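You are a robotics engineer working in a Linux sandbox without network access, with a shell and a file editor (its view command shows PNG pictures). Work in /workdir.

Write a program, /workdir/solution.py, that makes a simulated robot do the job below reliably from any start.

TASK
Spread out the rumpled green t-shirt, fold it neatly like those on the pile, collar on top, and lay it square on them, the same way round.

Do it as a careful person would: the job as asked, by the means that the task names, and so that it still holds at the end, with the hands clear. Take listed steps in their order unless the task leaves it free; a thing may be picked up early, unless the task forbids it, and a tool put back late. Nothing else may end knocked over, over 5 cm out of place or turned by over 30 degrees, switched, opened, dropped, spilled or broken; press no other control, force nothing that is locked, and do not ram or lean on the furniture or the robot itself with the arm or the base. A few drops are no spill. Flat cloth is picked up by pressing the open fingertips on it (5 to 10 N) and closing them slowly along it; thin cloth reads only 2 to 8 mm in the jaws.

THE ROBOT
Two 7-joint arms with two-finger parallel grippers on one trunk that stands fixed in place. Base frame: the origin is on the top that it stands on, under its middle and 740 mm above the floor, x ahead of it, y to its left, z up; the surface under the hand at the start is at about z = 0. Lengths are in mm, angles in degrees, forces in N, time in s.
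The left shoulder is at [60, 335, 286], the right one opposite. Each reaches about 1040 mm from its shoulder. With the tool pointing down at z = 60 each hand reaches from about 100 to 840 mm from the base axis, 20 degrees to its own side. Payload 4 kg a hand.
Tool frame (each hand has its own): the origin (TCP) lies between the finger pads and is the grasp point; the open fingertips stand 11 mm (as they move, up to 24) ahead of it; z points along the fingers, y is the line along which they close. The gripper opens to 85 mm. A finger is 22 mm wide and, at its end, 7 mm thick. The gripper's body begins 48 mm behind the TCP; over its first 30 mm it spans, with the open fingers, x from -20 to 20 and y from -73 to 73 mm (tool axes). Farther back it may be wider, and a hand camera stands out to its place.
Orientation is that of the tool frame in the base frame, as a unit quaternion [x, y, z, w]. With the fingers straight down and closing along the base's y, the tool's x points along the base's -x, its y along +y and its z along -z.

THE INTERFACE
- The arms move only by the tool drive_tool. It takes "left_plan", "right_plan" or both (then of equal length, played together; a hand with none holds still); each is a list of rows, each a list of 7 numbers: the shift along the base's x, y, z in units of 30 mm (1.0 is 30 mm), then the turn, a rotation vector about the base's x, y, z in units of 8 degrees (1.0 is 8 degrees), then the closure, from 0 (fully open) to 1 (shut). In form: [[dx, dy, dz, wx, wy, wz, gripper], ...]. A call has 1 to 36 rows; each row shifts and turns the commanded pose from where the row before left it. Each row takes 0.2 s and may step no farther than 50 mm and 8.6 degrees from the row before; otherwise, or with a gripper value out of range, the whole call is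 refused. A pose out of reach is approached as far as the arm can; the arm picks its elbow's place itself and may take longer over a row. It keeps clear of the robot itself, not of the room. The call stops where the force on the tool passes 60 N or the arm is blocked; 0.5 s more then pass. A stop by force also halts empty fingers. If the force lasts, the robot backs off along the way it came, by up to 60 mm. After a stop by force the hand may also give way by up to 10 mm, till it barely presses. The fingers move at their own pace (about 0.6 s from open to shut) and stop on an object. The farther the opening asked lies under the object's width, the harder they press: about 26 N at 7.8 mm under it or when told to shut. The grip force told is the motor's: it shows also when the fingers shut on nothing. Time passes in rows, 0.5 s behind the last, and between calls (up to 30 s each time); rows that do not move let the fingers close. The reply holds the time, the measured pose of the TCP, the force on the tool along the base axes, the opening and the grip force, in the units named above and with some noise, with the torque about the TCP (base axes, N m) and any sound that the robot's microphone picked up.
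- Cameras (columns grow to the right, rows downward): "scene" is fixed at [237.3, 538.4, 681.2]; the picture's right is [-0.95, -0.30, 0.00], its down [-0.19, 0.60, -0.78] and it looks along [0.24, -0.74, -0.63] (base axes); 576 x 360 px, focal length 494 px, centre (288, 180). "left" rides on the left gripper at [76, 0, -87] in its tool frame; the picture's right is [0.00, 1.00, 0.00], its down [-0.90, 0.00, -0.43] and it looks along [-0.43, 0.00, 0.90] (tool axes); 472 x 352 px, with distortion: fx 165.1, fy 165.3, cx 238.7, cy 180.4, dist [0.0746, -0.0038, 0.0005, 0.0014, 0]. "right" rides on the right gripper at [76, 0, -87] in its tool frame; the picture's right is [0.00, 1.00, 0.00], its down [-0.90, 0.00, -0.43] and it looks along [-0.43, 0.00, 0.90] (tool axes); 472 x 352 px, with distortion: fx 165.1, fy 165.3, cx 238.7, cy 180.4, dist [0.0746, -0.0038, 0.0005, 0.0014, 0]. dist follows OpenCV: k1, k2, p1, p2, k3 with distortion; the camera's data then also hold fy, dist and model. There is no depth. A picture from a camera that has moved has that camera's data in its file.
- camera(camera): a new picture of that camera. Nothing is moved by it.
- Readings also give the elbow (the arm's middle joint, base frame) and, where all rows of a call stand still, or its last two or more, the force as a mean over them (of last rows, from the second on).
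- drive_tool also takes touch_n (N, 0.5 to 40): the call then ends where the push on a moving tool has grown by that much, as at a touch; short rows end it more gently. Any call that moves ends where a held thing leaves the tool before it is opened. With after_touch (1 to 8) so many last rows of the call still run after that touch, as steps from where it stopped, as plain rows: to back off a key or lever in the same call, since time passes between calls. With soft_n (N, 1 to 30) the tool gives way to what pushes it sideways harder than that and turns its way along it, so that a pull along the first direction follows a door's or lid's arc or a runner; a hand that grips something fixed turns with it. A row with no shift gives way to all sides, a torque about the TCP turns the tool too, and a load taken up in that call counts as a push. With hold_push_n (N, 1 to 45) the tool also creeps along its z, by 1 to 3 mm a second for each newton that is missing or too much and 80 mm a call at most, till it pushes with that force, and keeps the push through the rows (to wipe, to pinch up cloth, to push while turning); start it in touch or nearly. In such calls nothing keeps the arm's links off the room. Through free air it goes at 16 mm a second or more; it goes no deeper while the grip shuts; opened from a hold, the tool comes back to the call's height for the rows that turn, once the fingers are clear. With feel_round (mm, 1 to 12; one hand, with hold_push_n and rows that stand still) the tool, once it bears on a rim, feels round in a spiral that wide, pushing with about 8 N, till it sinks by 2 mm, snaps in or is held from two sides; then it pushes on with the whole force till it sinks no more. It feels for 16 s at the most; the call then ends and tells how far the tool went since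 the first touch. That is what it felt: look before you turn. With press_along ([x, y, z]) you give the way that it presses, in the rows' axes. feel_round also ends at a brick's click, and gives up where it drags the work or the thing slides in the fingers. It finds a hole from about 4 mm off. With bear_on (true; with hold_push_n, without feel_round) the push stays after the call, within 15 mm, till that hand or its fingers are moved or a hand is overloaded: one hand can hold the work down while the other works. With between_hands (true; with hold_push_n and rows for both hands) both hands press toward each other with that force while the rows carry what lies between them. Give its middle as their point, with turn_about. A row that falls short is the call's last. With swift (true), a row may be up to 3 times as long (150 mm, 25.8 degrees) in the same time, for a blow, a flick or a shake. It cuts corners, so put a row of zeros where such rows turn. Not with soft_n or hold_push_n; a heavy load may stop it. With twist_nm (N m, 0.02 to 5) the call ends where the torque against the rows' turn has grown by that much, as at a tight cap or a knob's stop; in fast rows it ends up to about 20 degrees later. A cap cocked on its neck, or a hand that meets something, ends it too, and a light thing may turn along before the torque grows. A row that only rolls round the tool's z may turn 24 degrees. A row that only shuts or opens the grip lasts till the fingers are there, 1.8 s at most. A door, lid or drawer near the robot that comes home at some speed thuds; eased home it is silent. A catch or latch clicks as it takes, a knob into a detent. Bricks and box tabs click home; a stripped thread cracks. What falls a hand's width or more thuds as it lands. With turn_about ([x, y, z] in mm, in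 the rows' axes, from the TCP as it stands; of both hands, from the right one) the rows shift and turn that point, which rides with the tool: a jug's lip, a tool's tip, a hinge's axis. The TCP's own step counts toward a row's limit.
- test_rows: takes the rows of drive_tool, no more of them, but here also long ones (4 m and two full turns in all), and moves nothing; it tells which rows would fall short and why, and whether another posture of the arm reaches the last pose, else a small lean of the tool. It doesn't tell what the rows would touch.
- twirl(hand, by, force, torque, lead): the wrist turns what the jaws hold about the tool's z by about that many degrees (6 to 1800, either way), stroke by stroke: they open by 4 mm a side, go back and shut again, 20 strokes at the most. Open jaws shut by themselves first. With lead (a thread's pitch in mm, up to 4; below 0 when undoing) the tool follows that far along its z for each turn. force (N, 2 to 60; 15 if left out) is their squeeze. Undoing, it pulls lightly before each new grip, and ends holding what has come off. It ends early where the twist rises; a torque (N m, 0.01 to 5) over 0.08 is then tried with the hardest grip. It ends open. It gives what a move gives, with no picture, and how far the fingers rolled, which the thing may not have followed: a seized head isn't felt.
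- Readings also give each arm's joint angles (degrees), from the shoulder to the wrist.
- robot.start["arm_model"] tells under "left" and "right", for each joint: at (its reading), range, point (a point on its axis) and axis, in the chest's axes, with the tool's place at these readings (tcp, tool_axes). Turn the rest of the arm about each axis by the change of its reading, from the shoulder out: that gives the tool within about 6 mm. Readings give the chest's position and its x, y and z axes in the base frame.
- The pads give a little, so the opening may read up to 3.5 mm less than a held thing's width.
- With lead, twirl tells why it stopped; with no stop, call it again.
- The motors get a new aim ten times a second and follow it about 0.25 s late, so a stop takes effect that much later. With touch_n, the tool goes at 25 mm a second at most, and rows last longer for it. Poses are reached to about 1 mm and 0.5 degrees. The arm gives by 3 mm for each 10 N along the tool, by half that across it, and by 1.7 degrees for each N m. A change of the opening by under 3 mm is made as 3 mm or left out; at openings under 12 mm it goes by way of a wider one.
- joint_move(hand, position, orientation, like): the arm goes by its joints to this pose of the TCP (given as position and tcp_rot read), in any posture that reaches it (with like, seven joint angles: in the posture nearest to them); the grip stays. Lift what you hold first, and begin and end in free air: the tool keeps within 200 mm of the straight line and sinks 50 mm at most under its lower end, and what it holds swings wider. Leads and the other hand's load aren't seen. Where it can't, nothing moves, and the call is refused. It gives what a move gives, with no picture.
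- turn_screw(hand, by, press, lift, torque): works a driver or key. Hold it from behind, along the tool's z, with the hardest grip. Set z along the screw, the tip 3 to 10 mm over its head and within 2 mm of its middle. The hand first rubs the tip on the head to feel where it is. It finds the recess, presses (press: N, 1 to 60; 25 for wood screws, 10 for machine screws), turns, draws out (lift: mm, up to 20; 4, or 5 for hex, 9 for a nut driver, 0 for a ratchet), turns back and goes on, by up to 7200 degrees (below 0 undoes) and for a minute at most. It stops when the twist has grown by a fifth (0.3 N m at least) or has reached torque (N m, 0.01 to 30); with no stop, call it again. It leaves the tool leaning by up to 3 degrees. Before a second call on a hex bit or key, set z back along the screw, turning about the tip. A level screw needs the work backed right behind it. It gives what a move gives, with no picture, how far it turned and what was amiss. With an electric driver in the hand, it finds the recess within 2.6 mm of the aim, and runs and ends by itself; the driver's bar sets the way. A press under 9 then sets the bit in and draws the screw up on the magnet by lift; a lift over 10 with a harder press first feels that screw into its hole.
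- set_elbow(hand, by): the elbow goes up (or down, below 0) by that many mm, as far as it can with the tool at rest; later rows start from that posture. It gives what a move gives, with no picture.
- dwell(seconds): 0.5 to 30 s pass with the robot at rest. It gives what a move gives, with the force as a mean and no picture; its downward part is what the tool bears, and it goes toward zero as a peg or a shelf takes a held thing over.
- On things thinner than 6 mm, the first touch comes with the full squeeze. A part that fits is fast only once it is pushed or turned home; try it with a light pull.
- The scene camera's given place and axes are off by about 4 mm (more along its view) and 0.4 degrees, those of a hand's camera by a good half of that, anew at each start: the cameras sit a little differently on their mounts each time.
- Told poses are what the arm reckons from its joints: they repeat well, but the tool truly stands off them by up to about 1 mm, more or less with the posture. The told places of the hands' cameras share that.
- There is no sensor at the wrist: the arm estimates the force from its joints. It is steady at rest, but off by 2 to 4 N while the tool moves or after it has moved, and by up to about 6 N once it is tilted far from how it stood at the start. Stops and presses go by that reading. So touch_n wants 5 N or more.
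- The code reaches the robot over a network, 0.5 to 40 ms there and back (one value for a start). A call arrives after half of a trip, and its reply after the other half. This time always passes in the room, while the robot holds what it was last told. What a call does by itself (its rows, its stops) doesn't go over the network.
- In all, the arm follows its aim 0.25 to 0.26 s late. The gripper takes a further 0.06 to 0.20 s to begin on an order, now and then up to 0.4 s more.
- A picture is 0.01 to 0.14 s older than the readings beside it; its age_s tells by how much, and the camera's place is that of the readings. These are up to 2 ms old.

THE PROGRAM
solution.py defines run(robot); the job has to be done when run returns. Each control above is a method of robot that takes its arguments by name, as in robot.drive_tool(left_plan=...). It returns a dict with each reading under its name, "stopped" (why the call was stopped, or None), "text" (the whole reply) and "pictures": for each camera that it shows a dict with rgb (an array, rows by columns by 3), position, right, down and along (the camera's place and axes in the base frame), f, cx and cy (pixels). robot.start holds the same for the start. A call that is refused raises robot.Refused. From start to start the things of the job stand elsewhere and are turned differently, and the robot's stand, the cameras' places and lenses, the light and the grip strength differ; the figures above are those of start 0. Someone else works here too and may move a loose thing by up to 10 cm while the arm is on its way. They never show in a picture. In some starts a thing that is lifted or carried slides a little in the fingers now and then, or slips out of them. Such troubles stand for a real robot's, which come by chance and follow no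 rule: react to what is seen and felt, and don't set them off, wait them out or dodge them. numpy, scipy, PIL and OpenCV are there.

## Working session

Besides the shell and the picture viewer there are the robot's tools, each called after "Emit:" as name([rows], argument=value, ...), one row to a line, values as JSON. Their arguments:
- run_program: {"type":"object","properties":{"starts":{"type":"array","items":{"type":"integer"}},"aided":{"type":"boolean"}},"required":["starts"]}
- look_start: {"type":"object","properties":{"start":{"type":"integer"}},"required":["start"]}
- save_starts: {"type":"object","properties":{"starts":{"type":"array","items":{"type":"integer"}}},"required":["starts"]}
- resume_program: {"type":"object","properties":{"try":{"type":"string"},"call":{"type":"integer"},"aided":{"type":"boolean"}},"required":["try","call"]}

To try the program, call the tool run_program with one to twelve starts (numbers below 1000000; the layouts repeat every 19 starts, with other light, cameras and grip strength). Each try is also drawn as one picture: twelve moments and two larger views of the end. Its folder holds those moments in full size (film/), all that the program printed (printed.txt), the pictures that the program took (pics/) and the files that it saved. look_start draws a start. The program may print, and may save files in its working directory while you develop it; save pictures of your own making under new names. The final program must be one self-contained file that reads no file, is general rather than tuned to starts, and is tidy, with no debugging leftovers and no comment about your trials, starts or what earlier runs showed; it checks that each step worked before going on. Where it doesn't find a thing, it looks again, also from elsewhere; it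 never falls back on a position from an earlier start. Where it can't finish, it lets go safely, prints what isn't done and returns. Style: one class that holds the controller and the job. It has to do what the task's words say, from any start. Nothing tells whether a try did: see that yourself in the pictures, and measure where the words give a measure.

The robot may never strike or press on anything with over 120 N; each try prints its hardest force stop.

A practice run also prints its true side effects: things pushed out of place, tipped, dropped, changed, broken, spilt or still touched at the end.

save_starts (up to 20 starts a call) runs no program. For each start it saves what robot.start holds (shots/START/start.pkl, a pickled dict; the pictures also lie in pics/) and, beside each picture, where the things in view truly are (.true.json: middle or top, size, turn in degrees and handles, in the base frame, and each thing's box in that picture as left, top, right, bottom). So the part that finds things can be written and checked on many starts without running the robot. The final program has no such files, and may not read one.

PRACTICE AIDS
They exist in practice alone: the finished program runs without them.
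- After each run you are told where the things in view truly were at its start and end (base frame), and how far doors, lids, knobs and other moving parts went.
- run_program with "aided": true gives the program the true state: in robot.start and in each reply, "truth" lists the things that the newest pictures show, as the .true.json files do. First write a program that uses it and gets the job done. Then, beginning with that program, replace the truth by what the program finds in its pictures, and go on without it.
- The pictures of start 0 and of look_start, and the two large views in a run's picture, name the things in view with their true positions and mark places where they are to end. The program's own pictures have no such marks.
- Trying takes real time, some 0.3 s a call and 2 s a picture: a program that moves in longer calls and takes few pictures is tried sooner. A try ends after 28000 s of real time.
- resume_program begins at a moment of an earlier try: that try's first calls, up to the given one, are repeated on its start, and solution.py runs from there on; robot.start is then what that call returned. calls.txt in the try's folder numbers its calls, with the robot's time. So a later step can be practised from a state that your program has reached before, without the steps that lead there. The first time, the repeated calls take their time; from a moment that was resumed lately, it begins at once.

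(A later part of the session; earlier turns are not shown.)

View /workdir/dev/b.png

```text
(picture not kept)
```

View /workdir/dev/a.png

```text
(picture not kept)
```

```bash
cd /workdir/dev; sed -n 1,520p core.py
```

```text
"""Spreads a rumpled t-shirt, folds it like those on the pile and lays it on them.

Points on the table are complex numbers x + iy (mm, base frame). A frame is a pair
(origin, axis); in a shirt's frame the origin lies between the collar points, the real
part runs from the hem toward the collar and the imaginary part across the body.
A hand's pose is [x, y, z, lean x, lean y, yaw, opening].
"""
import itertools
import re

import cv2
import numpy as np
from scipy import ndimage, stats
from scipy.spatial import cKDTree
from scipy.spatial.transform import Rotation

HANDS = ('left', 'right')
SIDE = {'left': 1, 'right': -1}
SHOULDER = {'left': 60 + 335j, 'right': 60 - 335j}
POST = -10 + 0j
SHOULDER_Z, UPPER_ARM, FOREARM, WRIST = 286, 420, 314, 310
DOWN = Rotation.from_quat([0, 1, 0, 0])
CAMERA = (76, 0, -87)
KEEP = np.nan
PILE_Z, PACKET_Z = 28.0, 44.0

CELL = 2.0
MAP_X, MAP_Y = np.arange(-20, 860, CELL), np.arange(-860, 680, CELL)
MAP = MAP_X[:, None] + 1j * MAP_Y
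FINGERS = np.array([(0, 270), (126, 234), (165, 198), (191, 198), (191, 235), (174, 281),
                    (308, 281), (291, 235), (291, 197), (317, 197), (356, 234), (472, 270),
                    (472, 352), (0, 352)])

# Half the outline of a flat t-shirt, from the middle of the collar to that of the hem,
# and how telling each stretch of it is.
OUTLINE = np.array([-27, -21 + 40j, 74j, -18 + 85j, -66 + 205j, -170 + 368j, -299 + 284j,
                    -276 + 228j, -700 + 238j, -700])
TELLING = (3, 3, 3, 1.5, 1.2, 1.2, 1.5, 0.4, 0.3)
BODY, PICTURE, LETTERING = 235, -221, -305
SLEEVE = np.arange(-300, -100, 10)
SHOULDER_GRIP = -60 + 165j
JAWS = {'left': 40, 'right': 44}
# The least that the jaws read on one layer of cloth and on a wad of several.
SHEET, WAD = 1.4, 4.5


class Setback(Exception):
    """A step did not work out."""


def heading(degrees):
    return np.exp(1j * np.radians(degrees))


def bearing(vector):
    return np.degrees(np.angle(vector))


def unit(vector):
    return vector / np.maximum(np.abs(vector), 1e-9)


def pairs(points):
    return np.stack([np.real(points), np.imag(points)], -1)


def tilt(lean):
    return Rotation.from_rotvec(np.stack([-np.imag(lean), np.real(lean), 0 * np.real(lean)], -1),
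                                degrees=True)


def attitude(pose):
    return tilt(complex(*pose[3:5])) * Rotation.from_euler('z', pose[5], degrees=True) * DOWN


def angles(turn, near):
    """The lean and the yaw of an orientation, the yaw within half a turn of the one given."""
    up = -turn.apply([0, 0, 1])
    lean = np.degrees(np.arccos(np.clip(up[2], -1, 1))) * unit(complex(*up[:2]))
    yaw = (tilt(lean).inv() * turn * DOWN.inv()).as_rotvec(degrees=True)[2]
    return lean.real, lean.imag, yaw + 360 * round((near - yaw) / 360)


class ShirtFolder:
    def __init__(self, robot):
        self.robot = robot
        self.reading = robot.start
        self.aim = {}
        for hand in HANDS:
            self.take_over(hand)
        self.wall = None
        self.pile = None
        self.pile_size = None
        self.focus = 0.0
        self.folded = set()
        self.stacked = False
        self.spreads = 0
        self.swung = {}
        self.trail = None

    # ------------------------------------------------------------------ moving

    def take_over(self, hand):
        """Makes the measured pose the one from which the next move starts."""
        position = self.reading[hand + '_position']
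        if hand in self.aim:
            near, width = self.aim[hand][5:]
        else:
            roll = 165 - self.reading[hand + '_joint angles'][6]
            near = bearing(complex(*position[:2]) - SHOULDER[hand]) + SIDE[hand] * roll
            width = self.reading[hand + '_width']
            width = min(width, 85) if width > 12 else 0
        turn = Rotation.from_quat(self.reading[hand + '_tcp_rot'])
        self.aim[hand] = np.r_[position, angles(turn, near), width]

    def strain(self, hand, spot, z, turns, clearance):
        """How awkward the arm finds each of these orientations of the tool at a point."""
        up = -turns.apply([0, 0, 1])
        camera = turns.apply(CAMERA)
        wrist = spot + WRIST * (up[:, :2] @ [1, 1j])
        arm = np.c_[pairs(wrist - SHOULDER[hand]), z + WRIST * up[:, 2] - SHOULDER_Z]
        reach = np.linalg.norm(arm, axis=1)
        line = arm / reach[:, None]
        rise = [0, 0, 1] - line * line[:, 2:]
        rise /= np.linalg.norm(rise, axis=1)[:, None] + 1e-9
        foot = (UPPER_ARM ** 2 - FOREARM ** 2 + reach ** 2) / (2 * reach)
        height = np.sqrt(np.maximum(UPPER_ARM ** 2 - foot ** 2, 0))
        forearm = line * foot[:, None] + rise * height[:, None] - arm
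        cosine = np.sum(forearm * up, 1) / np.linalg.norm(forearm, axis=1)
        strains = (270 - abs(wrist - SHOULDER[hand]),
                   reach - 695,
                   5 * (np.degrees(np.arccos(np.clip(cosine, -1, 1))) - 103),
                   190 - abs(wrist - POST),
                   205 - abs(wrist - np.conj(SHOULDER[hand])),
                   2 * (wrist.real + 85 - self.wall),
                   3 * (spot.real + camera[:, 0] + 50 - self.wall),
                   5 * (68 - clearance - camera[:, 2]),
                   1150 * (0.17 - up[:, 2]))
        return 2 * np.maximum(strains, 0).sum(0)

    def pose(self, hand, spot, z, yaw, wish=0, level=False, width=KEEP):
        """A pose at a point, with the lean nearest to the wish that the arm takes at ease.

        With level, both fingertips stay at one height.
        """
        steps = np.arange(-80, 81, 2.5)
        leans = steps[abs(steps) <= 50] if level else (steps[:, None] + 1j * steps).ravel()
        leans = leans * heading(yaw)
        turns = tilt(leans) * attitude([0, 0, 0, 0, 0, yaw])
        cost = abs(leans - wish) + self.strain(hand, spot, z, turns, 24 if level else z)
        return np.array([*pairs(spot), z, *pairs(leans[np.argmin(cost)]), yaw, width])

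    def hinged(self, hand, spot, z, grip, turn, wish):
        """A pose that leans only about the pleat taken in the grip, so that it stays level."""
        leans = np.arange(-75, 76, 2.5) * 1j * heading(grip[5] + turn)
        turns = tilt(leans) * Rotation.from_euler('z', turn, degrees=True) * attitude(grip)
        cost = abs(leans - wish) + self.strain(hand, spot, z, turns, z)
        return np.r_[pairs(spot), z, angles(turns[int(np.argmin(cost))], grip[5] + turn), KEEP]

    def drive(self, **arguments):
        self.reading = self.robot.drive_tool(**arguments)
        return self.reading['stopped']

    def tracks(self, way, step, turn):
        """The poses, row by row, through waypoints: dicts of poses by hand, empty to pause."""
        tracks = {hand: [self.aim[hand]] for hand in HANDS if any(hand in w for w in way)}
        for waypoint in way:
            changes = {hand: np.nan_to_num(waypoint.get(hand, KEEP) - track[-1])
                       for hand, track in tracks.items()}
            count = 1
            for change in changes.values():
                count = max(count, np.linalg.norm(change[:3]) / step,
                            (np.linalg.norm(change[3:5]) + abs(change[5])) / turn)
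            count = int(np.ceil(count))
            for hand, track in tracks.items():
                start = track[-1]
                track += [start + changes[hand] * (i + 1) / count for i in range(count)]
        return tracks

    @staticmethod
    def rows(tracks):
        return [dict(zip(tracks, poses)) for poses in zip(*tracks.values())][1:]

    @staticmethod
    def plans(tracks):
        return {hand + '_plan': [
            np.r_[(b[:3] - a[:3]) / 30,
                  (attitude(b) * attitude(a).inv()).as_rotvec(degrees=True) / 8,
                  np.clip(1 - b[6] / 85, 0, 1)].tolist() for a, b in zip(track, track[1:])]
            for hand, track in tracks.items()}

    def feasible(self, way):
        """Whether the arms can reach every waypoint in turn."""
        try:
            reply = self.robot.test_rows(**self.plans(self.tracks(way, 2000, 100)))
        except self.robot.Refused:
            return False
        return 'fall short' not in reply['text']

    def move(self, *way, step=45.0):
        """Goes through waypoints, by so many mm a row at most."""
        rows = self.rows(self.tracks(way, step, 8.2))
        while rows:
            rows = rows[self.follow(rows[:36]):]

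    def glide(self, *way, step):
        """A move that starts and ends gently, so that hanging cloth does not swing."""
        tracks = self.tracks(way, step / 8, 0.7)
        last = len(next(iter(tracks.values()))) - 1
        count = int(np.ceil(last / 8)) + 4
        speeds = np.minimum(np.minimum(np.arange(count) + 1, count - np.arange(count)), 5)
        marks = np.round(np.cumsum(speeds) / speeds.sum() * last).astype(int)
        self.move(*({hand: track[mark] for hand, track in tracks.items()} for mark in marks))

    def follow(self, rows):
        """Plays one call's worth of rows and returns how many of them are done."""
        tracks = self.tracks(rows, 48, 8.4)
        trouble = self.drive(**self.plans(tracks))
        early = re.search(r'(?:the arm can:|stopped in) row (\d+)', self.reading['text'])
        total = len(next(iter(tracks.values()))) - 1
        row = int(early[1]) if early else total
        if trouble and 'left the tool' in trouble:
            trouble = None
        for hand, track in tracks.items():
            self.aim[hand] = track[row]
            off = np.linalg.norm(track[row][:3] - self.reading[hand + '_position'])
            turn = attitude(track[row]).inv() * Rotation.from_quat(self.reading[hand + '_tcp_rot'])
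            if not trouble and (off > 50 or turn.magnitude() > 0.3):
                trouble = f'the {hand} hand fell short of {track[row][:6].round()}'
            if trouble or early:
                self.take_over(hand)
        if self.trail:
            self.trail += self.rows(tracks)[:row]
            self.check_hold()
        if trouble:
            raise Setback(trouble)
        return max(row - total + len(rows), 1)

    def spot(self, hand):
        return complex(*self.aim[hand][:2])

    @staticmethod
    def altered(z=KEEP, width=KEEP):
        return np.array([KEEP, KEEP, z, KEEP, KEEP, KEEP, width])

    def reset_shoulders(self):
        """Brings an arm whose elbow has gone over its shoulder back to the usual posture."""
        for hand in HANDS:
            joints = np.array(self.reading[hand + '_joint angles'])
            if abs(joints[0]) > (60 if joints[1] < 0 else 120):
                joints[[0, 1, 2, 4]] = -10, 20, -35, 10
                try:
                    self.reading = self.robot.joint_move(
                        hand=hand, position=self.aim[hand][:3].tolist(), like=joints.tolist(),
                        orientation=attitude(self.aim[hand]).as_quat().tolist())
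                except self.robot.Refused:
                    continue
                self.take_over(hand)

    def rehearse(self, grips, routes, widths, start, hinged=False):
        """Finds a route, and a way round for each hand, that the arms can follow to its end.

        A grip is (spot, direction of the pleat, wished lean); a stop of a route gives each
        hand (spot, z, turn since the grip, wished lean). Returns the waypoints: over the grips,
        on them, and those of the route.
        """
        for hand in HANDS:
            if hand not in grips:
                self.move({hand: self.vantage(hand, complex(400, 480 * SIDE[hand]))})
        self.reset_shoulders()
        choices = []
        for hand, (spot, pleat, _) in grips.items():
            turns = [0] + [stop[hand][2] for stop in routes[0]]
            middle = (np.clip(bearing(spot - SHOULDER[hand]), -45, 45) + SIDE[hand] * 160
                      - (min(turns) + max(turns)) / 2)
            yaws = bearing(pleat) + 180 * np.arange(-3, 4)
            backs = np.cos(np.radians(yaws + turns[-1])) < -0.3
            cramped = routes[0][-1][hand][0].real > self.wall - 150
            choices.append(yaws[np.argsort(abs(yaws - middle) + 170 * backs * cramped)[:2]])
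        for *choice, route in itertools.product(*choices, routes):
            yaws = dict(zip(grips, choice))
            down = {hand: self.pose(hand, spot, start, yaws[hand], wish, True, widths[hand])
                    for hand, (spot, _, wish) in grips.items()}
            way = [{hand: pose + [0, 0, 85, 0, 0, 0, 0] for hand, pose in down.items()}, down]
            way += [{hand: self.hinged(hand, spot, z, down[hand], turn, wish) if hinged else
                     self.pose(hand, spot, z, yaws[hand] + turn, wish)
                     for hand, (spot, z, turn, wish) in stop.items()} for stop in route]
            if self.feasible(way):
                return way
        raise Setback('the arms cannot follow the route')

    def pinch(self, above, down, push, thickness=SHEET):
        """Pinches up cloth; a hand that gets too little smooths it out and tries again."""
        self.move(above, {hand: pose + [0, 0, 12, 0, 0, 0, 0] for hand, pose in down.items()}, down)
        widths = {hand: pose[6] for hand, pose in down.items()}
        for least in (thickness, thickness, SHEET):
            self.press(widths, push)
            self.slide(dict.fromkeys(widths, 0), push)
            widths = {hand: width + 3 for hand, width in widths.items()
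                      if not self.holds(hand, least)}
            if not widths:
                return
            self.slide(widths, push)
        raise Setback('the fingers get no cloth')

    def press(self, hands, push):
        """Lets the open fingertips sink onto the cloth till they bear on it."""
        for _ in range(6):
            before = {hand: self.reading[hand + '_position'][2] for hand in hands}
            stopped = self.drive(hold_push_n=push, press_along=[0, 0, -1], **{
                hand + '_plan': [[0] * 6 + [1 - self.aim[hand][6] / 85]] * 6 for hand in hands})
            if stopped or all(self.reading[hand + '_contact_force'][2] > push - 1.5
                              or before[hand] - self.reading[hand + '_position'][2] < 1
                              for hand in hands):
                break

    def slide(self, widths, push):
        """Closes or opens the fingers slowly while their tips bear on the cloth."""
        plans = {}
        for hand, width in widths.items():
            openings = np.linspace(self.aim[hand][6], width, 7).tolist() + [float(width)]
            plans[hand + '_plan'] = [[0] * 6 + [1 - opening / 85] for opening in openings]
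        stopped = self.drive(**plans, hold_push_n=push, press_along=[0, 0, -1])
        for hand, width in widths.items():
            self.aim[hand][6] = width
            self.take_over(hand)
            self.aim[hand][2] -= 0 if stopped else 2
        if stopped:
            self.move({hand: self.altered(width=width) for hand, width in widths.items()}, {})

    def holds(self, hand, least=0.9):
        return self.aim[hand][6] == 0 and least < self.reading[hand + '_width'] < 25

    def check_hold(self):
        for hand in self.trail[0]:
            if not self.holds(hand):
                raise Setback(f'the {hand} hand has lost the cloth')

    def hoist(self, way, push, lift, thickness=SHEET):
        """Pinches up cloth and lifts it; a hand that loses it low down takes a bigger pinch."""
        lost = list(way[1])
        for wider in (0, 10, 16):
            self.pinch(*({hand: waypoint[hand] + [0, 0, 0, 0, 0, 0, wider] for hand in lost}
                         for waypoint in way[:2]), push, thickness)
            self.trail = [{hand: self.aim[hand] + [0, 0, 8, 0, 0, 0, 0] for hand in way[1]}]
            try:
                lift()
                self.trail = None
                return
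            except Setback as setback:
                lost = [hand for hand in way[1] if not self.holds(hand)]
                if not lost or max(self.aim[hand][2] for hand in lost) > 180:
                    raise
                print('Pinching again:', setback)
                self.retrace()
        raise Setback('the cloth keeps slipping out of the fingers')

    def retrace(self):
        """Takes what the hands have lifted back along the way that it came."""
        trail, self.trail = self.trail or [], None
        self.move(*reversed(trail))

    def put_back(self):
        """Lowers whatever the hands still hold and lets go."""
        try:
            self.retrace()
            self.move({hand: self.altered(z=110) for hand in HANDS
                       if self.holds(hand) and self.aim[hand][2] > 110})
        except Setback as setback:
            print('While putting the cloth down:', setback)
        self.release()

    def release(self, hands=HANDS, width=36.0):
        self.move({hand: self.altered(width=width) for hand in hands}, {},
                  {hand: self.altered(z=self.aim[hand][2] + 100) for hand in hands})

    # ------------------------------------------------------------------ seeing

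    @staticmethod
    def pixels(picture, spots, z):
        """Where points at a height show in a picture."""
        ray = np.dstack([spots.real, spots.imag, np.full(spots.shape, z)]) - picture['position']
        depth = np.maximum(ray @ picture['along'], 1e-3)
        x, y = ray @ picture['right'] / depth, ray @ picture['down'] / depth
        k1, k2, p1, p2, k3 = picture['dist']
        r2 = np.minimum(x * x + y * y, 4)
        radial = 1 + r2 * (k1 + r2 * (k2 + r2 * k3))
        u = picture['f'] * (x * radial + 2 * p1 * x * y + p2 * (r2 + 2 * x * x)) + picture['cx']
        v = picture['fy'] * (y * radial + p1 * (r2 + 2 * y * y) + 2 * p2 * x * y) + picture['cy']
        return (np.where(r2 < 4, u, -9).astype(np.float32),
                np.where(r2 < 4, v, -9).astype(np.float32))

    def chart(self, pictures, z=4.0):
        """Maps of green cloth, bare wood and pale things, each cell from its nearest camera."""
        nearest = np.full(MAP.shape, np.inf)
        green, wood, pale = (np.zeros(MAP.shape, bool) for _ in range(3))
        for picture in pictures:
            u, v = self.pixels(picture, MAP, z)
            free = np.ones(picture['rgb'].shape[:2], np.uint8)
            cv2.fillPoly(free, [FINGERS], 0)
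            seen = cv2.remap(free, u, v, cv2.INTER_NEAREST) > 0
            rgb = cv2.remap(picture['rgb'].astype(np.float32), u, v, cv2.INTER_LINEAR)
            r, g, b = cv2.split(cv2.GaussianBlur(rgb, (0, 0), 0.8) + 1)
            greenness, warmth = (g - r) / (g + r), (r - b) / (r + b)
            table = seen & (MAP.real > 100) & (MAP.real < 650)
            bare = table & (warmth > np.percentile(warmth[table], 85))
            bright = np.median(g[bare])
            greenness -= np.median(greenness[bare])
            warmth -= np.median(warmth[bare])
            distance = np.where(seen, abs(MAP - complex(*picture['position'][:2])), np.inf)
            better = distance < nearest
            nearest[better] = distance[better]
            green[better] = ((greenness > 0.125) & (g > 0.15 * bright))[better]
            wood[better] = ((greenness < 0.125) & (warmth > -0.12))[better]
            pale[better] = ((greenness < 0.125) & (warmth < -0.12) & (r > 0.7 * bright))[better]
        return green, wood, pale

    @staticmethod
    def blobs(green):
        """The large patches of cloth, with the print filled in, the largest first."""
        labels, _ = ndimage.label(ndimage.binary_opening(green, iterations=2))
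        areas = np.bincount(labels.ravel())[1:] * CELL ** 2
        return [ndimage.binary_fill_holes(labels == i + 1)
                for i in np.argsort(-areas) if areas[i] > 15000]

    @staticmethod
    def border(mask):
        """Points round a patch, anticlockwise and about 5 mm apart, with outward normals."""
        contours, _ = cv2.findContours(mask.astype(np.uint8), cv2.RETR_EXTERNAL,
                                       cv2.CHAIN_APPROX_NONE)
        cells = max(contours, key=len)[:, 0]
        points = ndimage.gaussian_filter1d(pairs(MAP[cells[:, 1], cells[:, 0]]), 1.5, 0,
                                           mode='wrap') @ [1, 1j]
        if np.sum((np.conj(points) * np.roll(points, -1)).imag) < 0:
            points = points[::-1]
        normals = -1j * unit(np.roll(points, -3) - np.roll(points, 3))
        return (points + normals * CELL / 2)[::2], normals[::2]

    @staticmethod
    def pattern():
        """Points along the outline of a flat t-shirt, their normals and their weights."""
        half = [(a + (b - a) * t, -1j * unit(b - a), weight)
                for a, b, weight in zip(OUTLINE, OUTLINE[1:], TELLING)
                for t in np.arange(3, abs(b - a), 6) / abs(b - a)]
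        points, normals, weights = (np.array(column) for column in zip(*half))
        return (np.r_[points, points.conj()], np.r_[normals, normals.conj()],
                np.r_[weights, weights])

    def match(self, border, frame, slack):
        """For each point of the pattern its nearest border point, and whether they agree."""
        points, normals, _ = self.pattern()
        distance, index = cKDTree(pairs(border[0])).query(pairs(frame[0] + frame[1] * points))
        facing = (border[1][index] * np.conj(frame[1] * normals)).real
        return index, (distance < slack) & (facing > 0.85)

    def fit_shirt(self, border, turns):
        """The frame in which a flat t-shirt agrees best with the border."""
        points, normals, weights = self.pattern()
        guesses = []
        for axis in heading(turns):
            seen, own = np.nonzero((border[1][:, None] * np.conj(axis * normals)).real > 0.95)
            origins = border[0][seen] - axis * points[own]
            votes, xs, ys = np.histogram2d(origins.real, origins.imag, 200, [(-1000, 1400)] * 2,
                                           weights=weights[own])
            votes = ndimage.gaussian_filter(votes, 0.7)
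            i, j = np.unravel_index(votes.argmax(), votes.shape)
            guesses.append((votes[i, j], complex(xs[i] + 6, ys[j] + 6), axis))
        fits = []
        for _, origin, axis in sorted(guesses, key=lambda guess: -guess[0])[:12]:
            for slack in (25, 18, 14, 10, 10):
                index, agree = self.match(border, (origin, axis), slack)
                arm, normal = axis * points[agree], axis * normals[agree]
                gap = ((border[0][index[agree]] - origin - arm) * normal.conj()).real
                slopes = np.c_[pairs(normal), (1j * arm * normal.conj()).real / 200]
                weighted = slopes.T * weights[agree]
                dx, dy, turn = np.linalg.solve(weighted @ slopes + np.eye(3), weighted @ gap)
                origin, axis = origin + complex(dx, dy), axis * np.exp(1j * turn / 200)
            agree = self.match(border, (origin, axis), 8)[1]
            fits.append((weights[agree].sum() / weights.sum(), (origin, axis)))
        return max(fits, key=lambda fit: fit[0])[1]

    def photograph(self, hands=HANDS):
        return [self.robot.camera(camera=hand)['pictures'][hand] for hand in hands]

    @staticmethod
    def vantage(hand, spot):
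        return np.array([*pairs(spot), 430, 6, 0, 90 * SIDE[hand], 85])

    def look_from(self, spots):
        self.move({hand: self.vantage(hand, spot) for hand, spot in spots.items()})
        return self.photograph(spots)

    def survey(self, middle, spread=190):
        return self.look_from({hand: middle + 1j * spread * SIDE[hand] for hand in HANDS})

    @staticmethod
    def search(look):
        """What a look finds, tried from its usual place and then from others round it."""
        for shift in (0, -70, -30 + 90j):
            try:
                return look(shift)
            except Setback as setback:
                print('Looking again:', setback)
        return look(-30 - 90j)

    def look_round(self, shift):
        """Finds the wall behind the table and the pile on it."""
        pictures = self.survey(425 + shift, 480) + self.survey(complex(425, self.focus) + shift)
        green, wood, _ = self.chart(pictures, 0.0)
        top = ndimage.binary_closing(green | wood, iterations=3)[:, abs(MAP_Y) < 300]
        self.wall = np.median(MAP_X[np.argmin(top | (MAP_X < 450)[:, None], axis=0)])
        self.find_pile(pictures)

    def find_pile(self, pictures):
        """Of the patches that show a print, the pile is the one most like a squat rectangle."""
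        green, _, pale = self.chart(pictures, PILE_Z)
        boxes = [self.box(mask) for mask in self.blobs(green)
                 if (mask & pale).sum() * CELL ** 2 > 2000]
        boxes = [box for box in boxes if box[2] > 0.85 and box[1].real < 1.6 * box[1].imag]
        if not boxes:
```

```bash
cd /workdir/dev; sed -n 521,1100p core.py
```

```text
            raise Setback('the pile is not in view')
        self.pile, self.pile_size, _ = max(boxes, key=lambda box: box[2])

    def box(self, mask):
        """The frame (middle, toward the collar), size and fill of a folded shirt."""
        points, normals = self.border(mask)
        _, (first, second), angle = cv2.minAreaRect(pairs(points).astype(np.float32))
        axis = heading(angle if first > second else angle + 90)
        for _ in range(3):
            own, facing = (points - points.mean()) / axis, normals / axis
            straight = [facing.imag > 0.9, facing.imag < -0.9]
            axis *= np.exp(1j * np.mean([np.polyfit(own[s].real, own[s].imag, 1)[0]
                                         for s in straight]))
        own = points / axis
        cells = (MAP[mask] / axis).real
        if (cells > own.real.max() - 25).sum() > (cells < own.real.min() + 25).sum():
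            axis, own = -axis, -own
        high = complex(own.real.max(), np.percentile(own.imag, 97))
        low = complex(np.percentile(own.real, 3), np.percentile(own.imag, 3))
        size = high - low
        fill = mask.sum() * CELL ** 2 / (np.ptp(own.real) * np.ptp(own.imag))
        return (axis * (high + low) / 2, axis), size, fill

    def off_pile(self, spots):
        """How far points lie outside the pile."""
        own = (spots - self.pile[0]) / self.pile[1]
        return np.maximum(abs(own.real) - self.pile_size.real / 2,
                          abs(own.imag) - self.pile_size.imag / 2)

    def see_shirt(self, pictures, z=4.0):
        """The masks of the loose shirt and of the print that shows on it."""
        green, _, pale = self.chart(pictures, z)
        blobs = self.blobs(green & (self.off_pile(MAP) > 18))
        if not blobs:
            raise Setback('the shirt is not in view')
        return blobs[0], blobs[0] & pale

    def look_at_shirt(self, shift):
        return self.see_shirt(self.survey(complex(425, self.focus) + shift))

    def look_at_strip(self, shift):
        """The frame down the middle of the shirt with its sides folded; finds the pile anew."""
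        pictures = self.look_from({'left': complex(425, self.focus + 70) + shift,
                                   'right': complex(425, self.pile[0].imag) + shift})
        self.find_pile(pictures)
        mask, pale = self.see_shirt(pictures, 10.0)
        frame = self.imprint(pale)
        if not frame:
            raise Setback('the print does not show')
        lengths = np.arange(-480, -100, 10)
        middles = (self.extent(mask, frame, 1, lengths) - self.extent(mask, frame, -1, lengths)) / 2
        slope, offset = stats.siegelslopes(middles, lengths)
        return frame[0] + frame[1] * 1j * offset, frame[1] * unit(complex(1, slope))

    def look_at_pile(self, shift):
        """The masks of the pile with the shirt on it and of the print on top."""
        self.move({'left': self.vantage('left', complex(425, self.focus + 70)),
                   'right': self.vantage('right', complex(425, self.pile[0].imag) + shift)})
        green, _, pale = self.chart(self.photograph(['right']), PACKET_Z)
        for mask in self.blobs(green):
            if self.depth(mask, self.pile[0])[0] > 0:
                return mask, mask & pale
        raise Setback('the pile is not in view')

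    @staticmethod
    def depth(mask, spots):
        """How far inside the mask points lie; below zero outside it."""
        signed = ndimage.distance_transform_edt(mask) - ndimage.distance_transform_edt(~mask)
        cells = pairs(np.atleast_1d(spots) - MAP[0, 0]).T / CELL
        return CELL * ndimage.map_coordinates(signed, cells, order=1, mode='nearest')

    @staticmethod
    def imprint(pale):
        """The frame of a shirt that lies face up, from the picture and the lettering on it."""
        labels, count = ndimage.label(ndimage.binary_closing(pale, iterations=2))
        areas = np.bincount(labels.ravel())[1:] * CELL ** 2
        if not count or areas.max() < 2500:
            return None
        picture = MAP[ndimage.binary_fill_holes(labels == areas.argmax() + 1)].mean()
        letters = MAP[pale & (labels != areas.argmax() + 1) & (abs(MAP - picture) < 140)]
        if len(letters) < 40:
            return None
        up = unit(picture - letters.mean())
        axis = up * unit(np.sqrt(-np.mean(((letters - letters.mean()) / up) ** 2)))
        return picture + axis * (((letters.mean() - picture) / axis).real - LETTERING), axis

    @staticmethod
    def extent(mask, frame, side, lengths):
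        """How far the cloth reaches out to one side at these places along the frame."""
        own = (MAP[mask] - frame[0]) / frame[1]
        return np.array([(side * own.imag[abs(own.real - length) < 5]).max(initial=0)
                         for length in lengths])

    # --------------------------------------------------------------- spreading

    def shoulder_grip(self, mask, border, frame, side, sleeve):
        """A place to hold one shoulder: (spot, outward direction, place on the flat shirt)."""
        def mirrored(point):
            return complex(point.real, side * point.imag)

        origin, axis = frame
        for across in (300, 270, 240) * sleeve + (205, 175, 145, 125):
            a, b = OUTLINE[4:6] if across > OUTLINE[4].imag else OUTLINE[3:5]
            along = unit(b - a)
            edge = a + along * (across - a.imag) / along.imag
            stretch = [origin + axis * mirrored(edge + along * d) for d in (-20, 0, 20)]
            own = mirrored(edge + 38j * along)
            if np.all(abs(self.depth(mask, stretch)) < 12):
                shift = self.depth(mask, stretch[1])[0] * -1j * along
                return origin + axis * (own + mirrored(shift)), axis * mirrored(along), own
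        own = mirrored(SHOULDER_GRIP)
        seam = mirrored(unit(OUTLINE[4] - OUTLINE[3]))
        return *self.folded_over(border, frame, own, seam), own

    @staticmethod
    def crease(border, frame, side):
        """The line, (point, direction), along which one shoulder is folded over the chest."""
        own = (border[0] - frame[0]) / frame[1]
        on = (side * (border[1] / frame[1]).imag > 0.6) & (own.real < -45) & (own.real > -230)
        on &= side * own.imag > 0
        if on.sum() < 10:
            raise Setback('the fold at the shoulder does not show')
        dx, dy, x, y = cv2.fitLine(pairs(border[0][on]).astype(np.float32), cv2.DIST_HUBER, 0,
                                   0.01, 0.01).ravel()
        return complex(x, y), complex(dx, dy)

    def folded_over(self, border, frame, own, direction):
        """Where a place on the flat shirt, and a direction there, lie on the folded flap."""
        point, along = self.crease(border, frame, np.sign(own.imag))
        flat = (frame[0] + frame[1] * own - point) / along
        across = -np.sign(flat.imag) * max(abs(flat.imag) - 18, 35)
        return (point + along * complex(flat.real, across),
                along ** 2 * np.conj(frame[1] * direction))

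    def lane(self):
        """The frame in which the shirt's body is clear of the wall and the pile."""
        edge = self.pile[0].imag + self.pile_size.imag / 2
        return complex(self.wall - 12, max(edge + OUTLINE[-2].imag + 50, 0)), 1 + 0j

    def stretch(self, most):
        """Draws the hands apart till the cloth is taut; returns their distance."""
        apart = unit(self.spot('left') - self.spot('right'))
        rows = min(int(np.ceil(most / 5)), 36)
        if rows > 0:
            step = apart * most / rows / 30
            self.drive(touch_n=6, **{
                hand + '_plan': [[*pairs(SIDE[hand] * step).tolist(), 0, 0, 0, 0, 1]] * rows
                for hand in HANDS})
            for hand in HANDS:
                self.take_over(hand)
        self.check_hold()
        return abs(self.spot('left') - self.spot('right'))

    def hang_and_lay(self, grips):
        """Lifts the shirt by its shoulders and lays it down from the robot toward the wall."""
        origin, axis = self.lane()
        (left, _, own_left), (right, _, own_right) = grips.values()
        between, own = own_left - own_right, (own_left + own_right) / 2
        span = complex(between.real, abs(between.imag) * 1.04)
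        loose = unit(span) * min(abs(left - right), abs(span) - 30)
        goal = origin + axis * complex(own.real, np.sign(between.imag) * own.imag)
        high = min(own.real - OUTLINE[-1].real + 75, 700)
        turns = {hand: bearing(1j * axis * SIDE[hand] / grips[hand][1]) for hand in HANDS}
        # A sleeve that hangs beyond the grip is turned aside, so that it lands beside the body.
        twists = {hand: SIDE[hand] * (abs(grips[hand][2].imag) < 230) for hand in HANDS}

        def abreast(x, z, span=span, upright=1.0, twist=36, out=6, aside=0):
            """A stop with the hands side by side, leaning out, the shirt upright or lying."""
            middle = goal + axis * (x - goal.real) / axis.real + 1j * aside * sum(twists.values())
            stop = {}
            for hand, side in SIDE.items():
                spot = middle + side * axis * (span - span.real * upright) / 2
                floor = PILE_Z + 50 if self.off_pile(spot) < 55 else 0
                stop[hand] = (spot, max(z + side * span.real * upright / 2, floor),
                              turns[hand] + twists[hand] * twist, 1j * side * out)
            return stop

        def route(near, out):
            run = goal.real - near
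            stops = [{hand: (spot, 90, 0, 18 * outward + 12j * SIDE[hand])
                      for hand, (spot, outward, _) in grips.items()},
                     abreast(470, 290, loose, twist=0, out=30), abreast(430, high, out=out),
                     abreast(near, high, out=out), abreast(near, 30 + run, out=out)]
            return stops + [
                abreast(near + run * part, 38 + run * rest, span, *bend)
                for part, rest, *bend in ((0.33, 0.65, 1, 36, 0.8 * out),
                                          (0.68, 0.3, 0.7, 36, 25, 45), (1, 0, 0, 25, 10))]

        apart = 18 if abs(left - right) < 230 else 0
        way = self.rehearse({hand: (spot, outward, apart * outward)
                             for hand, (spot, outward, _) in grips.items()},
                            [route(80, 65), route(80, 75), route(80, 45), route(115, 70),
                             route(150, 60)], JAWS, 33)

        def lift():
            self.move(*way[2:4])
            if self.stretch((span.imag - loose.imag) / 2) < 0.9 * span.imag:
                raise Setback('a hand has caught more than the shoulder')
            self.move(*way[4:6], {}, {}, {}, step=40)

        self.hoist(way, 8, lift)
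        self.focus = origin.imag + 10
        self.move(*way[6:], step=40)
        self.release()

    def spread(self, mask):
        """Finds the shoulders and lays the shirt out from them, one sleeve at most in hand."""
        self.spreads += 1
        self.swung, self.folded = {}, set()
        border = self.border(mask)
        frame = self.fit_shirt(border, np.arange(0, 360, 5))
        first = self.shoulder_grip(mask, border, frame, -1, True)
        second = self.shoulder_grip(mask, border, frame, 1, abs(first[2].imag) < 220)
        grips = {}
        for hand, (spot, outward, own) in zip(HANDS, sorted((first, second),
                                                           key=lambda grip: -grip[0].imag)):
            excess = max(spot.real - self.wall + 100, 0)
            grips[hand] = spot - excess, outward, own - excess / frame[1]
        self.hang_and_lay(grips)

    def straightened(self, mask, frame):
        """The frame turned about the print to run down the middle of the body."""
        left, right = (np.median(self.extent(mask, frame, side, (-480, -520, -560)))
                       for side in (1, -1))
        middle = (left - right) / 2
        if max(left, right) > 190:
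            middle -= np.sign(middle) * max(2 * BODY - left - right, 0) / 2
        picture = frame[0] + frame[1] * PICTURE
        axis = frame[1] * unit(complex(520 + PICTURE, -middle))
        return picture - axis * PICTURE, axis

    def state(self, mask, frame, side):
        """How one side of the shirt lies."""
        body = self.extent(mask, frame, side, np.arange(-560, -340, 20))
        sleeve = self.extent(mask, frame, side, SLEEVE)
        whole = np.r_[body, sleeve]
        if side in self.folded and whole.min() > 90 and whole.max() < 200:
            return 'folded'
        if body.min() < 170 or body.max() > 285 or sleeve.min() < 130:
            return 'untidy'
        tips = frame[0] + frame[1] * (SLEEVE + 1j * side * sleeve)
        return 'open' if sleeve.max() > 310 or self.off_pile(tips).min() < 25 else 'sleeve in'

    def swing_out(self, mask, frame, side):
        """Takes a sleeve that lies along the body by its outer edge and turns it outward."""
        origin, axis = frame
        hand = 'left' if side > 0 else 'right'

        def at(own):
            return origin + axis * complex(own.real, side * own.imag)

        own = (MAP[mask] - origin) / axis
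        band = own[(own.real < -190) & (own.real > -262)]
        outer = band[side * band.imag > (side * band.imag).max() - 8]
        grip = complex(np.clip(outer.real.mean(), -250, -205), (side * outer.imag).max() - 11)
        pivot = -82 + 160j
        radius = abs(grip - pivot)
        # So near the body the pinch may hold that too: a short pull outward cannot crumple it.
        goal = (pivot + (radius + 3) * unit(-172 + 335j - pivot) if grip.imag > BODY + 8 else
                grip + 22 + 66j)
        turn = side * bearing((goal - pivot) / (grip - pivot))
        stops = ((grip + 4 + 10j, 65, 0),
                 (pivot + (radius - 8) * unit(grip + goal - 2 * pivot), 70, 0.5), (goal, 40, 1))
        way = self.rehearse({hand: (at(grip), at(grip) - at(pivot), 0)},
                            [[{hand: (at(spot), z, turn * part, 0)} for spot, z, part in stops]],
                            {hand: 32}, 36)
        self.pinch(*way[:2], 8)
        self.move(*way[2:], step=25)
        self.release([hand])

    # ----------------------------------------------------------------- folding

    def fold_under(self, mask, frame, side):
        """Lifts one side by its crease, so that it hangs, and lays it back under the body."""
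        origin, axis = frame
        far, near = ('left', 'right') if side > 0 else ('right', 'left')
        # The folds open a little while the shirt hangs, so the creases lie inside the pile's width.
        crease = self.pile_size.imag / 2 - 9
        cells = (MAP[mask] - origin) / axis
        top = cells.real[abs(side * cells.imag - crease - 16) < 4].max()
        hem = cells.real[abs(side * cells.imag - crease) < 20].min()
        own = {far: complex(min(top - 40, -86, self.wall - 60 - origin.real), side * crease),
               near: complex(max(hem + 35, 125 - origin.real), side * (crease - 7))}
        pull = {far: 0.033 * (own[far] - own[near]), near: 0.033 * (own[near] - own[far])}
        wishes = {far: -10 * axis, near: 10 * axis}

        def at(inward, z, out, taut, lean):
            """A stop with the crease drawn taut, lifted and brought inward over the body."""
            return {hand: (origin + axis * (own[hand] + taut * pull[hand] - 1j * side * inward),
                           z, 0, wishes[hand] + 1j * (side * out + SIDE[hand] * lean))
                    for hand in HANDS}

        stops = ((10, 60, 0, 0.2), (126, 177, 0, 1), (35, 76, 15, 1), (-18, 38, 25, 1))
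        grips = {hand: (origin + axis * own[hand], axis, wishes[hand]) for hand in HANDS}
        routes = [[at(*stop, lean) for stop in stops] for lean in (0, 15, 30)]
        way = self.rehearse(grips, routes, dict.fromkeys(HANDS, 40), 33)
        self.hoist(way, 9, lambda: self.move(*way[2:4], {}, {}, step=30))
        self.folded.add(side)
        self.move(*way[4:], step=30)
        self.release()

    # ---------------------------------------------------------------- stacking

    def way_to_pile(self, frame):
        """The waypoints that take the strip by its middle to the pile, the lower half under."""
        origin, axis = frame
        toward = self.pile[1]
        centre, size = self.pile[0] + 9 * toward, self.pile_size.real + 12
        fold, far = origin - axis * size, centre + toward * (size / 2 + 14)
        turn, high = bearing(toward / axis), PILE_Z + size + 60
        stops = ((fold + axis * 70, 120, 0), (fold + axis * 210, 310, 0),
                 (complex(far.real, fold.imag), high, 0), (far, high, 0),
                 (far - toward * 10, high - 30, 0),
                 (centre + toward * 6, PILE_Z + 32 + size / 2, 0.7),
                 (centre - toward * (size / 2 - 16), PILE_Z + 48, 1))
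        for half, hinged, slant in itertools.product((78, 100), (True, False), (45, 38)):
            leans, out = {'left': 1j * slant, 'right': -8j}, {'left': half + 4, 'right': half + 1}
            grips = {hand: (fold + 1j * axis * side * out[hand], 1j * axis, leans[hand])
                     for hand, side in SIDE.items()}
            routes = [[{hand: (spot + 1j * toward * side * (out[hand] + 4), z, turn,
                               (0 if hinged else leans[hand]) + back * part * (side > 0))
                        for hand, side in SIDE.items()} for spot, z, part in stops]
                      for back in (0, 15, 30, 45)]
            try:
                return self.rehearse(grips, routes, dict.fromkeys(HANDS, 55), 36, hinged)
            except Setback:
                continue
        raise Setback('the arms cannot take the shirt to the pile')

    def collar_offset(self):
        """How far left of the pile's middle the half-laid collar lies, by its edge and its band."""
        picture, = self.photograph(['right'])
        centre, toward = self.pile
        along, across = np.arange(90, 240, CELL), np.arange(-170, 171, CELL)
        edge = self.extent(self.chart([picture], 10.0)[0] & (self.off_pile(MAP) < 60),
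                           (centre, 1j * toward), -1, across)
        u, v = self.pixels(picture, centre + toward * (along[:, None] + 1j * across), PILE_Z)
        light = cv2.remap(picture['rgb'].sum(2, dtype=np.float32), u, v, cv2.INTER_LINEAR)
        light = np.log(cv2.GaussianBlur(light, (0, 0), 1.2) + 1)
        dark = np.clip(np.minimum(light[:-20], light[20:]) - light[10:-10], 0, 0.08)
        dark = np.pad(dark, ((10, 40), (0, 0)))

        def misfit(offset):
            near, band = abs(across - offset) <= 100, np.flatnonzero(abs(across - offset) <= 64)
            x = across - offset
            gap = edge[near] - np.interp(abs(x[near]), OUTLINE[:5].imag, OUTLINE[:5].real)
            gap -= np.polyval(np.polyfit(x[near], gap, 1), x[near])
            arcs = [np.round((sag * (x[band] / 64) ** 2 - x[band] * offset / 400) / CELL)
                    for sag in (24, 36, 48, 60)]
            shade = max(dark[np.arange(8, 55)[:, None] + arc.astype(int), band].mean(1).max()
                        for arc in arcs)
            return np.minimum(abs(gap), 12).mean() - 80 * shade

        return min(range(-70, 71, 2), key=misfit)

    def stack(self):
        """Lays the shirt on the pile, anew if its collar comes down off the middle."""
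        way = self.way_to_pile(self.search(self.look_at_strip))
        hanging, touching, halfway, laid = way[5:]
        upward, backward = np.eye(7)[2], np.r_[pairs(-self.pile[1]), np.zeros(5)]
        lever = 0.6 * abs(complex(*(laid['left'] - laid['right'])[:2])) / self.pile_size.real
        skew = 3

        def skewed(waypoint, direction=upward):
            """Tilts the line between the hands, which swings the hanging collar sideways."""
            return {hand: pose - SIDE[hand] * skew * direction for hand, pose in waypoint.items()}

        def lift():
            self.glide(*way[2:5], step=40)
            self.glide(skewed(hanging), step=45)
            self.move(skewed(hanging), {}, {})

        self.hoist(way, 9, lift, WAD)
        self.stacked = True
        self.glide(skewed(touching), skewed(halfway), step=34)
        for _ in range(2):
            offset = self.collar_offset()
            if abs(offset) < 14:
                break
            skew = np.clip(skew + lever * offset, -14, 16)
            self.glide(skewed(touching), skewed(hanging), step=34)
            self.move(skewed(hanging), {}, {})
            self.glide(skewed(touching), skewed(halfway), step=34)
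        self.glide(skewed(laid, backward), step=34)
        self.release(width=30)

    def pat(self, side, along, edge, goal):
        """Pushes a side of the folded shirt in, with the open fingertips just above the pile."""
        centre, toward = self.pile
        brink, yaw = self.pile_size.imag / 2 + 14, bearing(toward) - 90

        def at(across, height):
            spot = centre + toward * complex(along, side * (across + 11))
            return {'right': self.pose('right', spot, height + 17, yaw, level=True, width=70)}

        self.move(at(edge + 15, 130), at(edge + 15, PACKET_Z - 12))
        self.move(at(brink, PACKET_Z), at(goal, PACKET_Z + 2), {}, at(goal + 20, PACKET_Z + 8),
                  step=8)
        self.move(at(goal + 20, 130))

    def square_up(self):
        """Pats in what bulges over the sides of the pile; returns the masks seen last."""
        half = self.pile_size.imag / 2
        lengths = np.arange(-130, 145, 10)
        for allowed in (11, 16, 20, np.inf):
            mask, pale = self.search(self.look_at_pile)
            bulges = {side: self.extent(mask, self.pile, side, lengths) - half for side in (1, -1)}
            bulges = {side: bulge for side, bulge in bulges.items() if allowed < bulge.max() < 70}
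            if not bulges:
                return mask, pale
            for side, bulge in bulges.items():
                along = np.average(lengths, weights=np.maximum(bulge - bulge.max() + 8, 0))
                self.pat(side, min(along, 85), half + bulge.max(), half - min(bulge.max() + 2, 26))

    def faults(self, mask, pale):
        """What is amiss with the shirt as it lies on the pile."""
        frame = self.imprint(pale)
        if not frame:
            return ['its print does not show on top']
        collar = (frame[0] - self.pile[0]) / self.pile[1] - self.pile_size.real / 2
        checks = {'it reaches over the edge of the pile': self.off_pile(MAP[mask]).max() < 28,
                  'its collar is out of place': abs(collar) < 35,
                  'it lies askew': abs(bearing(frame[1] / self.pile[1])) < 10}
        return [fault for fault, sound in checks.items() if not sound]

    # --------------------------------------------------------------------- job

    def advance(self):
        """Looks at the shirt and does the step that it needs next; false if none is left."""
        mask, pale = self.search(self.look_at_shirt)
        frame = self.imprint(pale)
        frame = frame and self.straightened(mask, frame)
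        states = {side: self.state(mask, frame, side) if frame else 'untidy' for side in (1, -1)}
        print(f'Left side {states[1]}, right side {states[-1]}.')
        sleeves = {side: self.extent(mask, frame, side, SLEEVE).max()
                   for side in states if states[side] == 'sleeve in'}
        tucked = [side for side, reach in sleeves.items() if reach > self.swung.get(side, 0) + 20]
        unfolded = [side for side in states if states[side] != 'folded']
        if 'untidy' in states.values():
            if self.spreads == 3:
                return False
            self.spread(mask)
        elif tucked:
            self.swung[tucked[0]] = sleeves[tucked[0]]
            self.swing_out(mask, frame, tucked[0])
        elif unfolded:
            self.fold_under(mask, frame, unfolded[0])
        else:
            self.stack()
        return True

    def withdraw(self):
        """Lets go and lifts the hands clear, as far as that can still be done."""
        try:
            for hand in HANDS:
                self.take_over(hand)
            self.put_back()
        except (Setback, self.robot.Refused) as trouble:
            print('The hands could not be lifted clear:', trouble)

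    def job(self):
        """Does the job and returns what is left undone."""
        self.search(self.look_round)
        for _ in range(14):
            try:
                if not self.advance():
                    break
            except Setback as setback:
                print('Setback:', setback)
                self.put_back()
            if self.stacked:
                return self.faults(*self.square_up())
        return ['it is not folded and not on the pile']


def run(robot):
    folder = ShirtFolder(robot)
    try:
        undone = folder.job()
    except Exception as trouble:
        undone = [f'the work was broken off ({trouble})']
        folder.withdraw()
    print('Not done with the shirt: ' + '; '.join(undone) + '.' if undone else
          'The shirt lies folded on the pile.')
```

```bash
cd /workdir/dev; cat fr.py; cat ../runs/062_start355/printed.txt; python fr.py 062 1,2,3,4,5,6,7 355
```

```text
from pv import *
def looks(d):
    L=[l for l in runpics(d) if len(l[1])==2 and l[1][0]['position'][2]>450]; s=setup(L); return s,L[3:]
def body(pics,f,r=2.2,A=(-730,50),W=400,z=6):
    G=f[0]+f[1]*(np.arange(A[1],A[0],-r)[:,None]+1j*np.arange(W,-W,-r))
    out=np.zeros(G.shape+(3,),np.uint8); best=np.full(G.shape,np.inf)
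    for p in pics:
        im=cv2.remap(p['rgb'],*ShirtFolder.pixels(p,G,z),cv2.INTER_LINEAR); dd=abs(G-complex(*p['position'][:2])); b=dd<best; out[b]=im[b]; best[b]=dd[b]
    return boost(out),(lambda o:(int((W-o.imag)/r),int((A[1]-o.real)/r)))
if __name__=='__main__':
    ims=[]
    for st in sys.argv[3:]:
        d=f'/workdir/runs/{sys.argv[1]}_start{st}'; s,L=looks(d)
        for k in [int(a) for a in sys.argv[2].split(',')]:
            m,pale=s.see_shirt(L[k][1]); f0=s.imprint(pale); f=s.straightened(m,f0)
            im,P=body(L[k][1],f)
            for y in (0,131,-131): cv2.line(im,P(50+1j*y),P(-730+1j*y),(255,0,0),1)
            cv2.line(im,P((f0[0]-f[0])/f[1]),P((f0[0]-600*f0[1]-f[0])/f[1]),(0,0,255),1)
            ims.append(label(im,f's{st} {k}'))
    sheet(ims,min(5,len(ims)))
Left side untidy, right side untidy.
Left side sleeve in, right side open.
Left side sleeve in, right side open.
Left side open, right side open.
Left side folded, right side open.
Left side folded, right side folded.
Not done with the shirt: its collar is out of place.Traceback (most recent call last):
  File "/workdir/dev/fr.py", line 15, in <module>
    m,pale=s.see_shirt(L[k][1]); f0=s.imprint(pale); f=s.straightened(m,f0)
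                       ~^^^
IndexError: list index out of range
```

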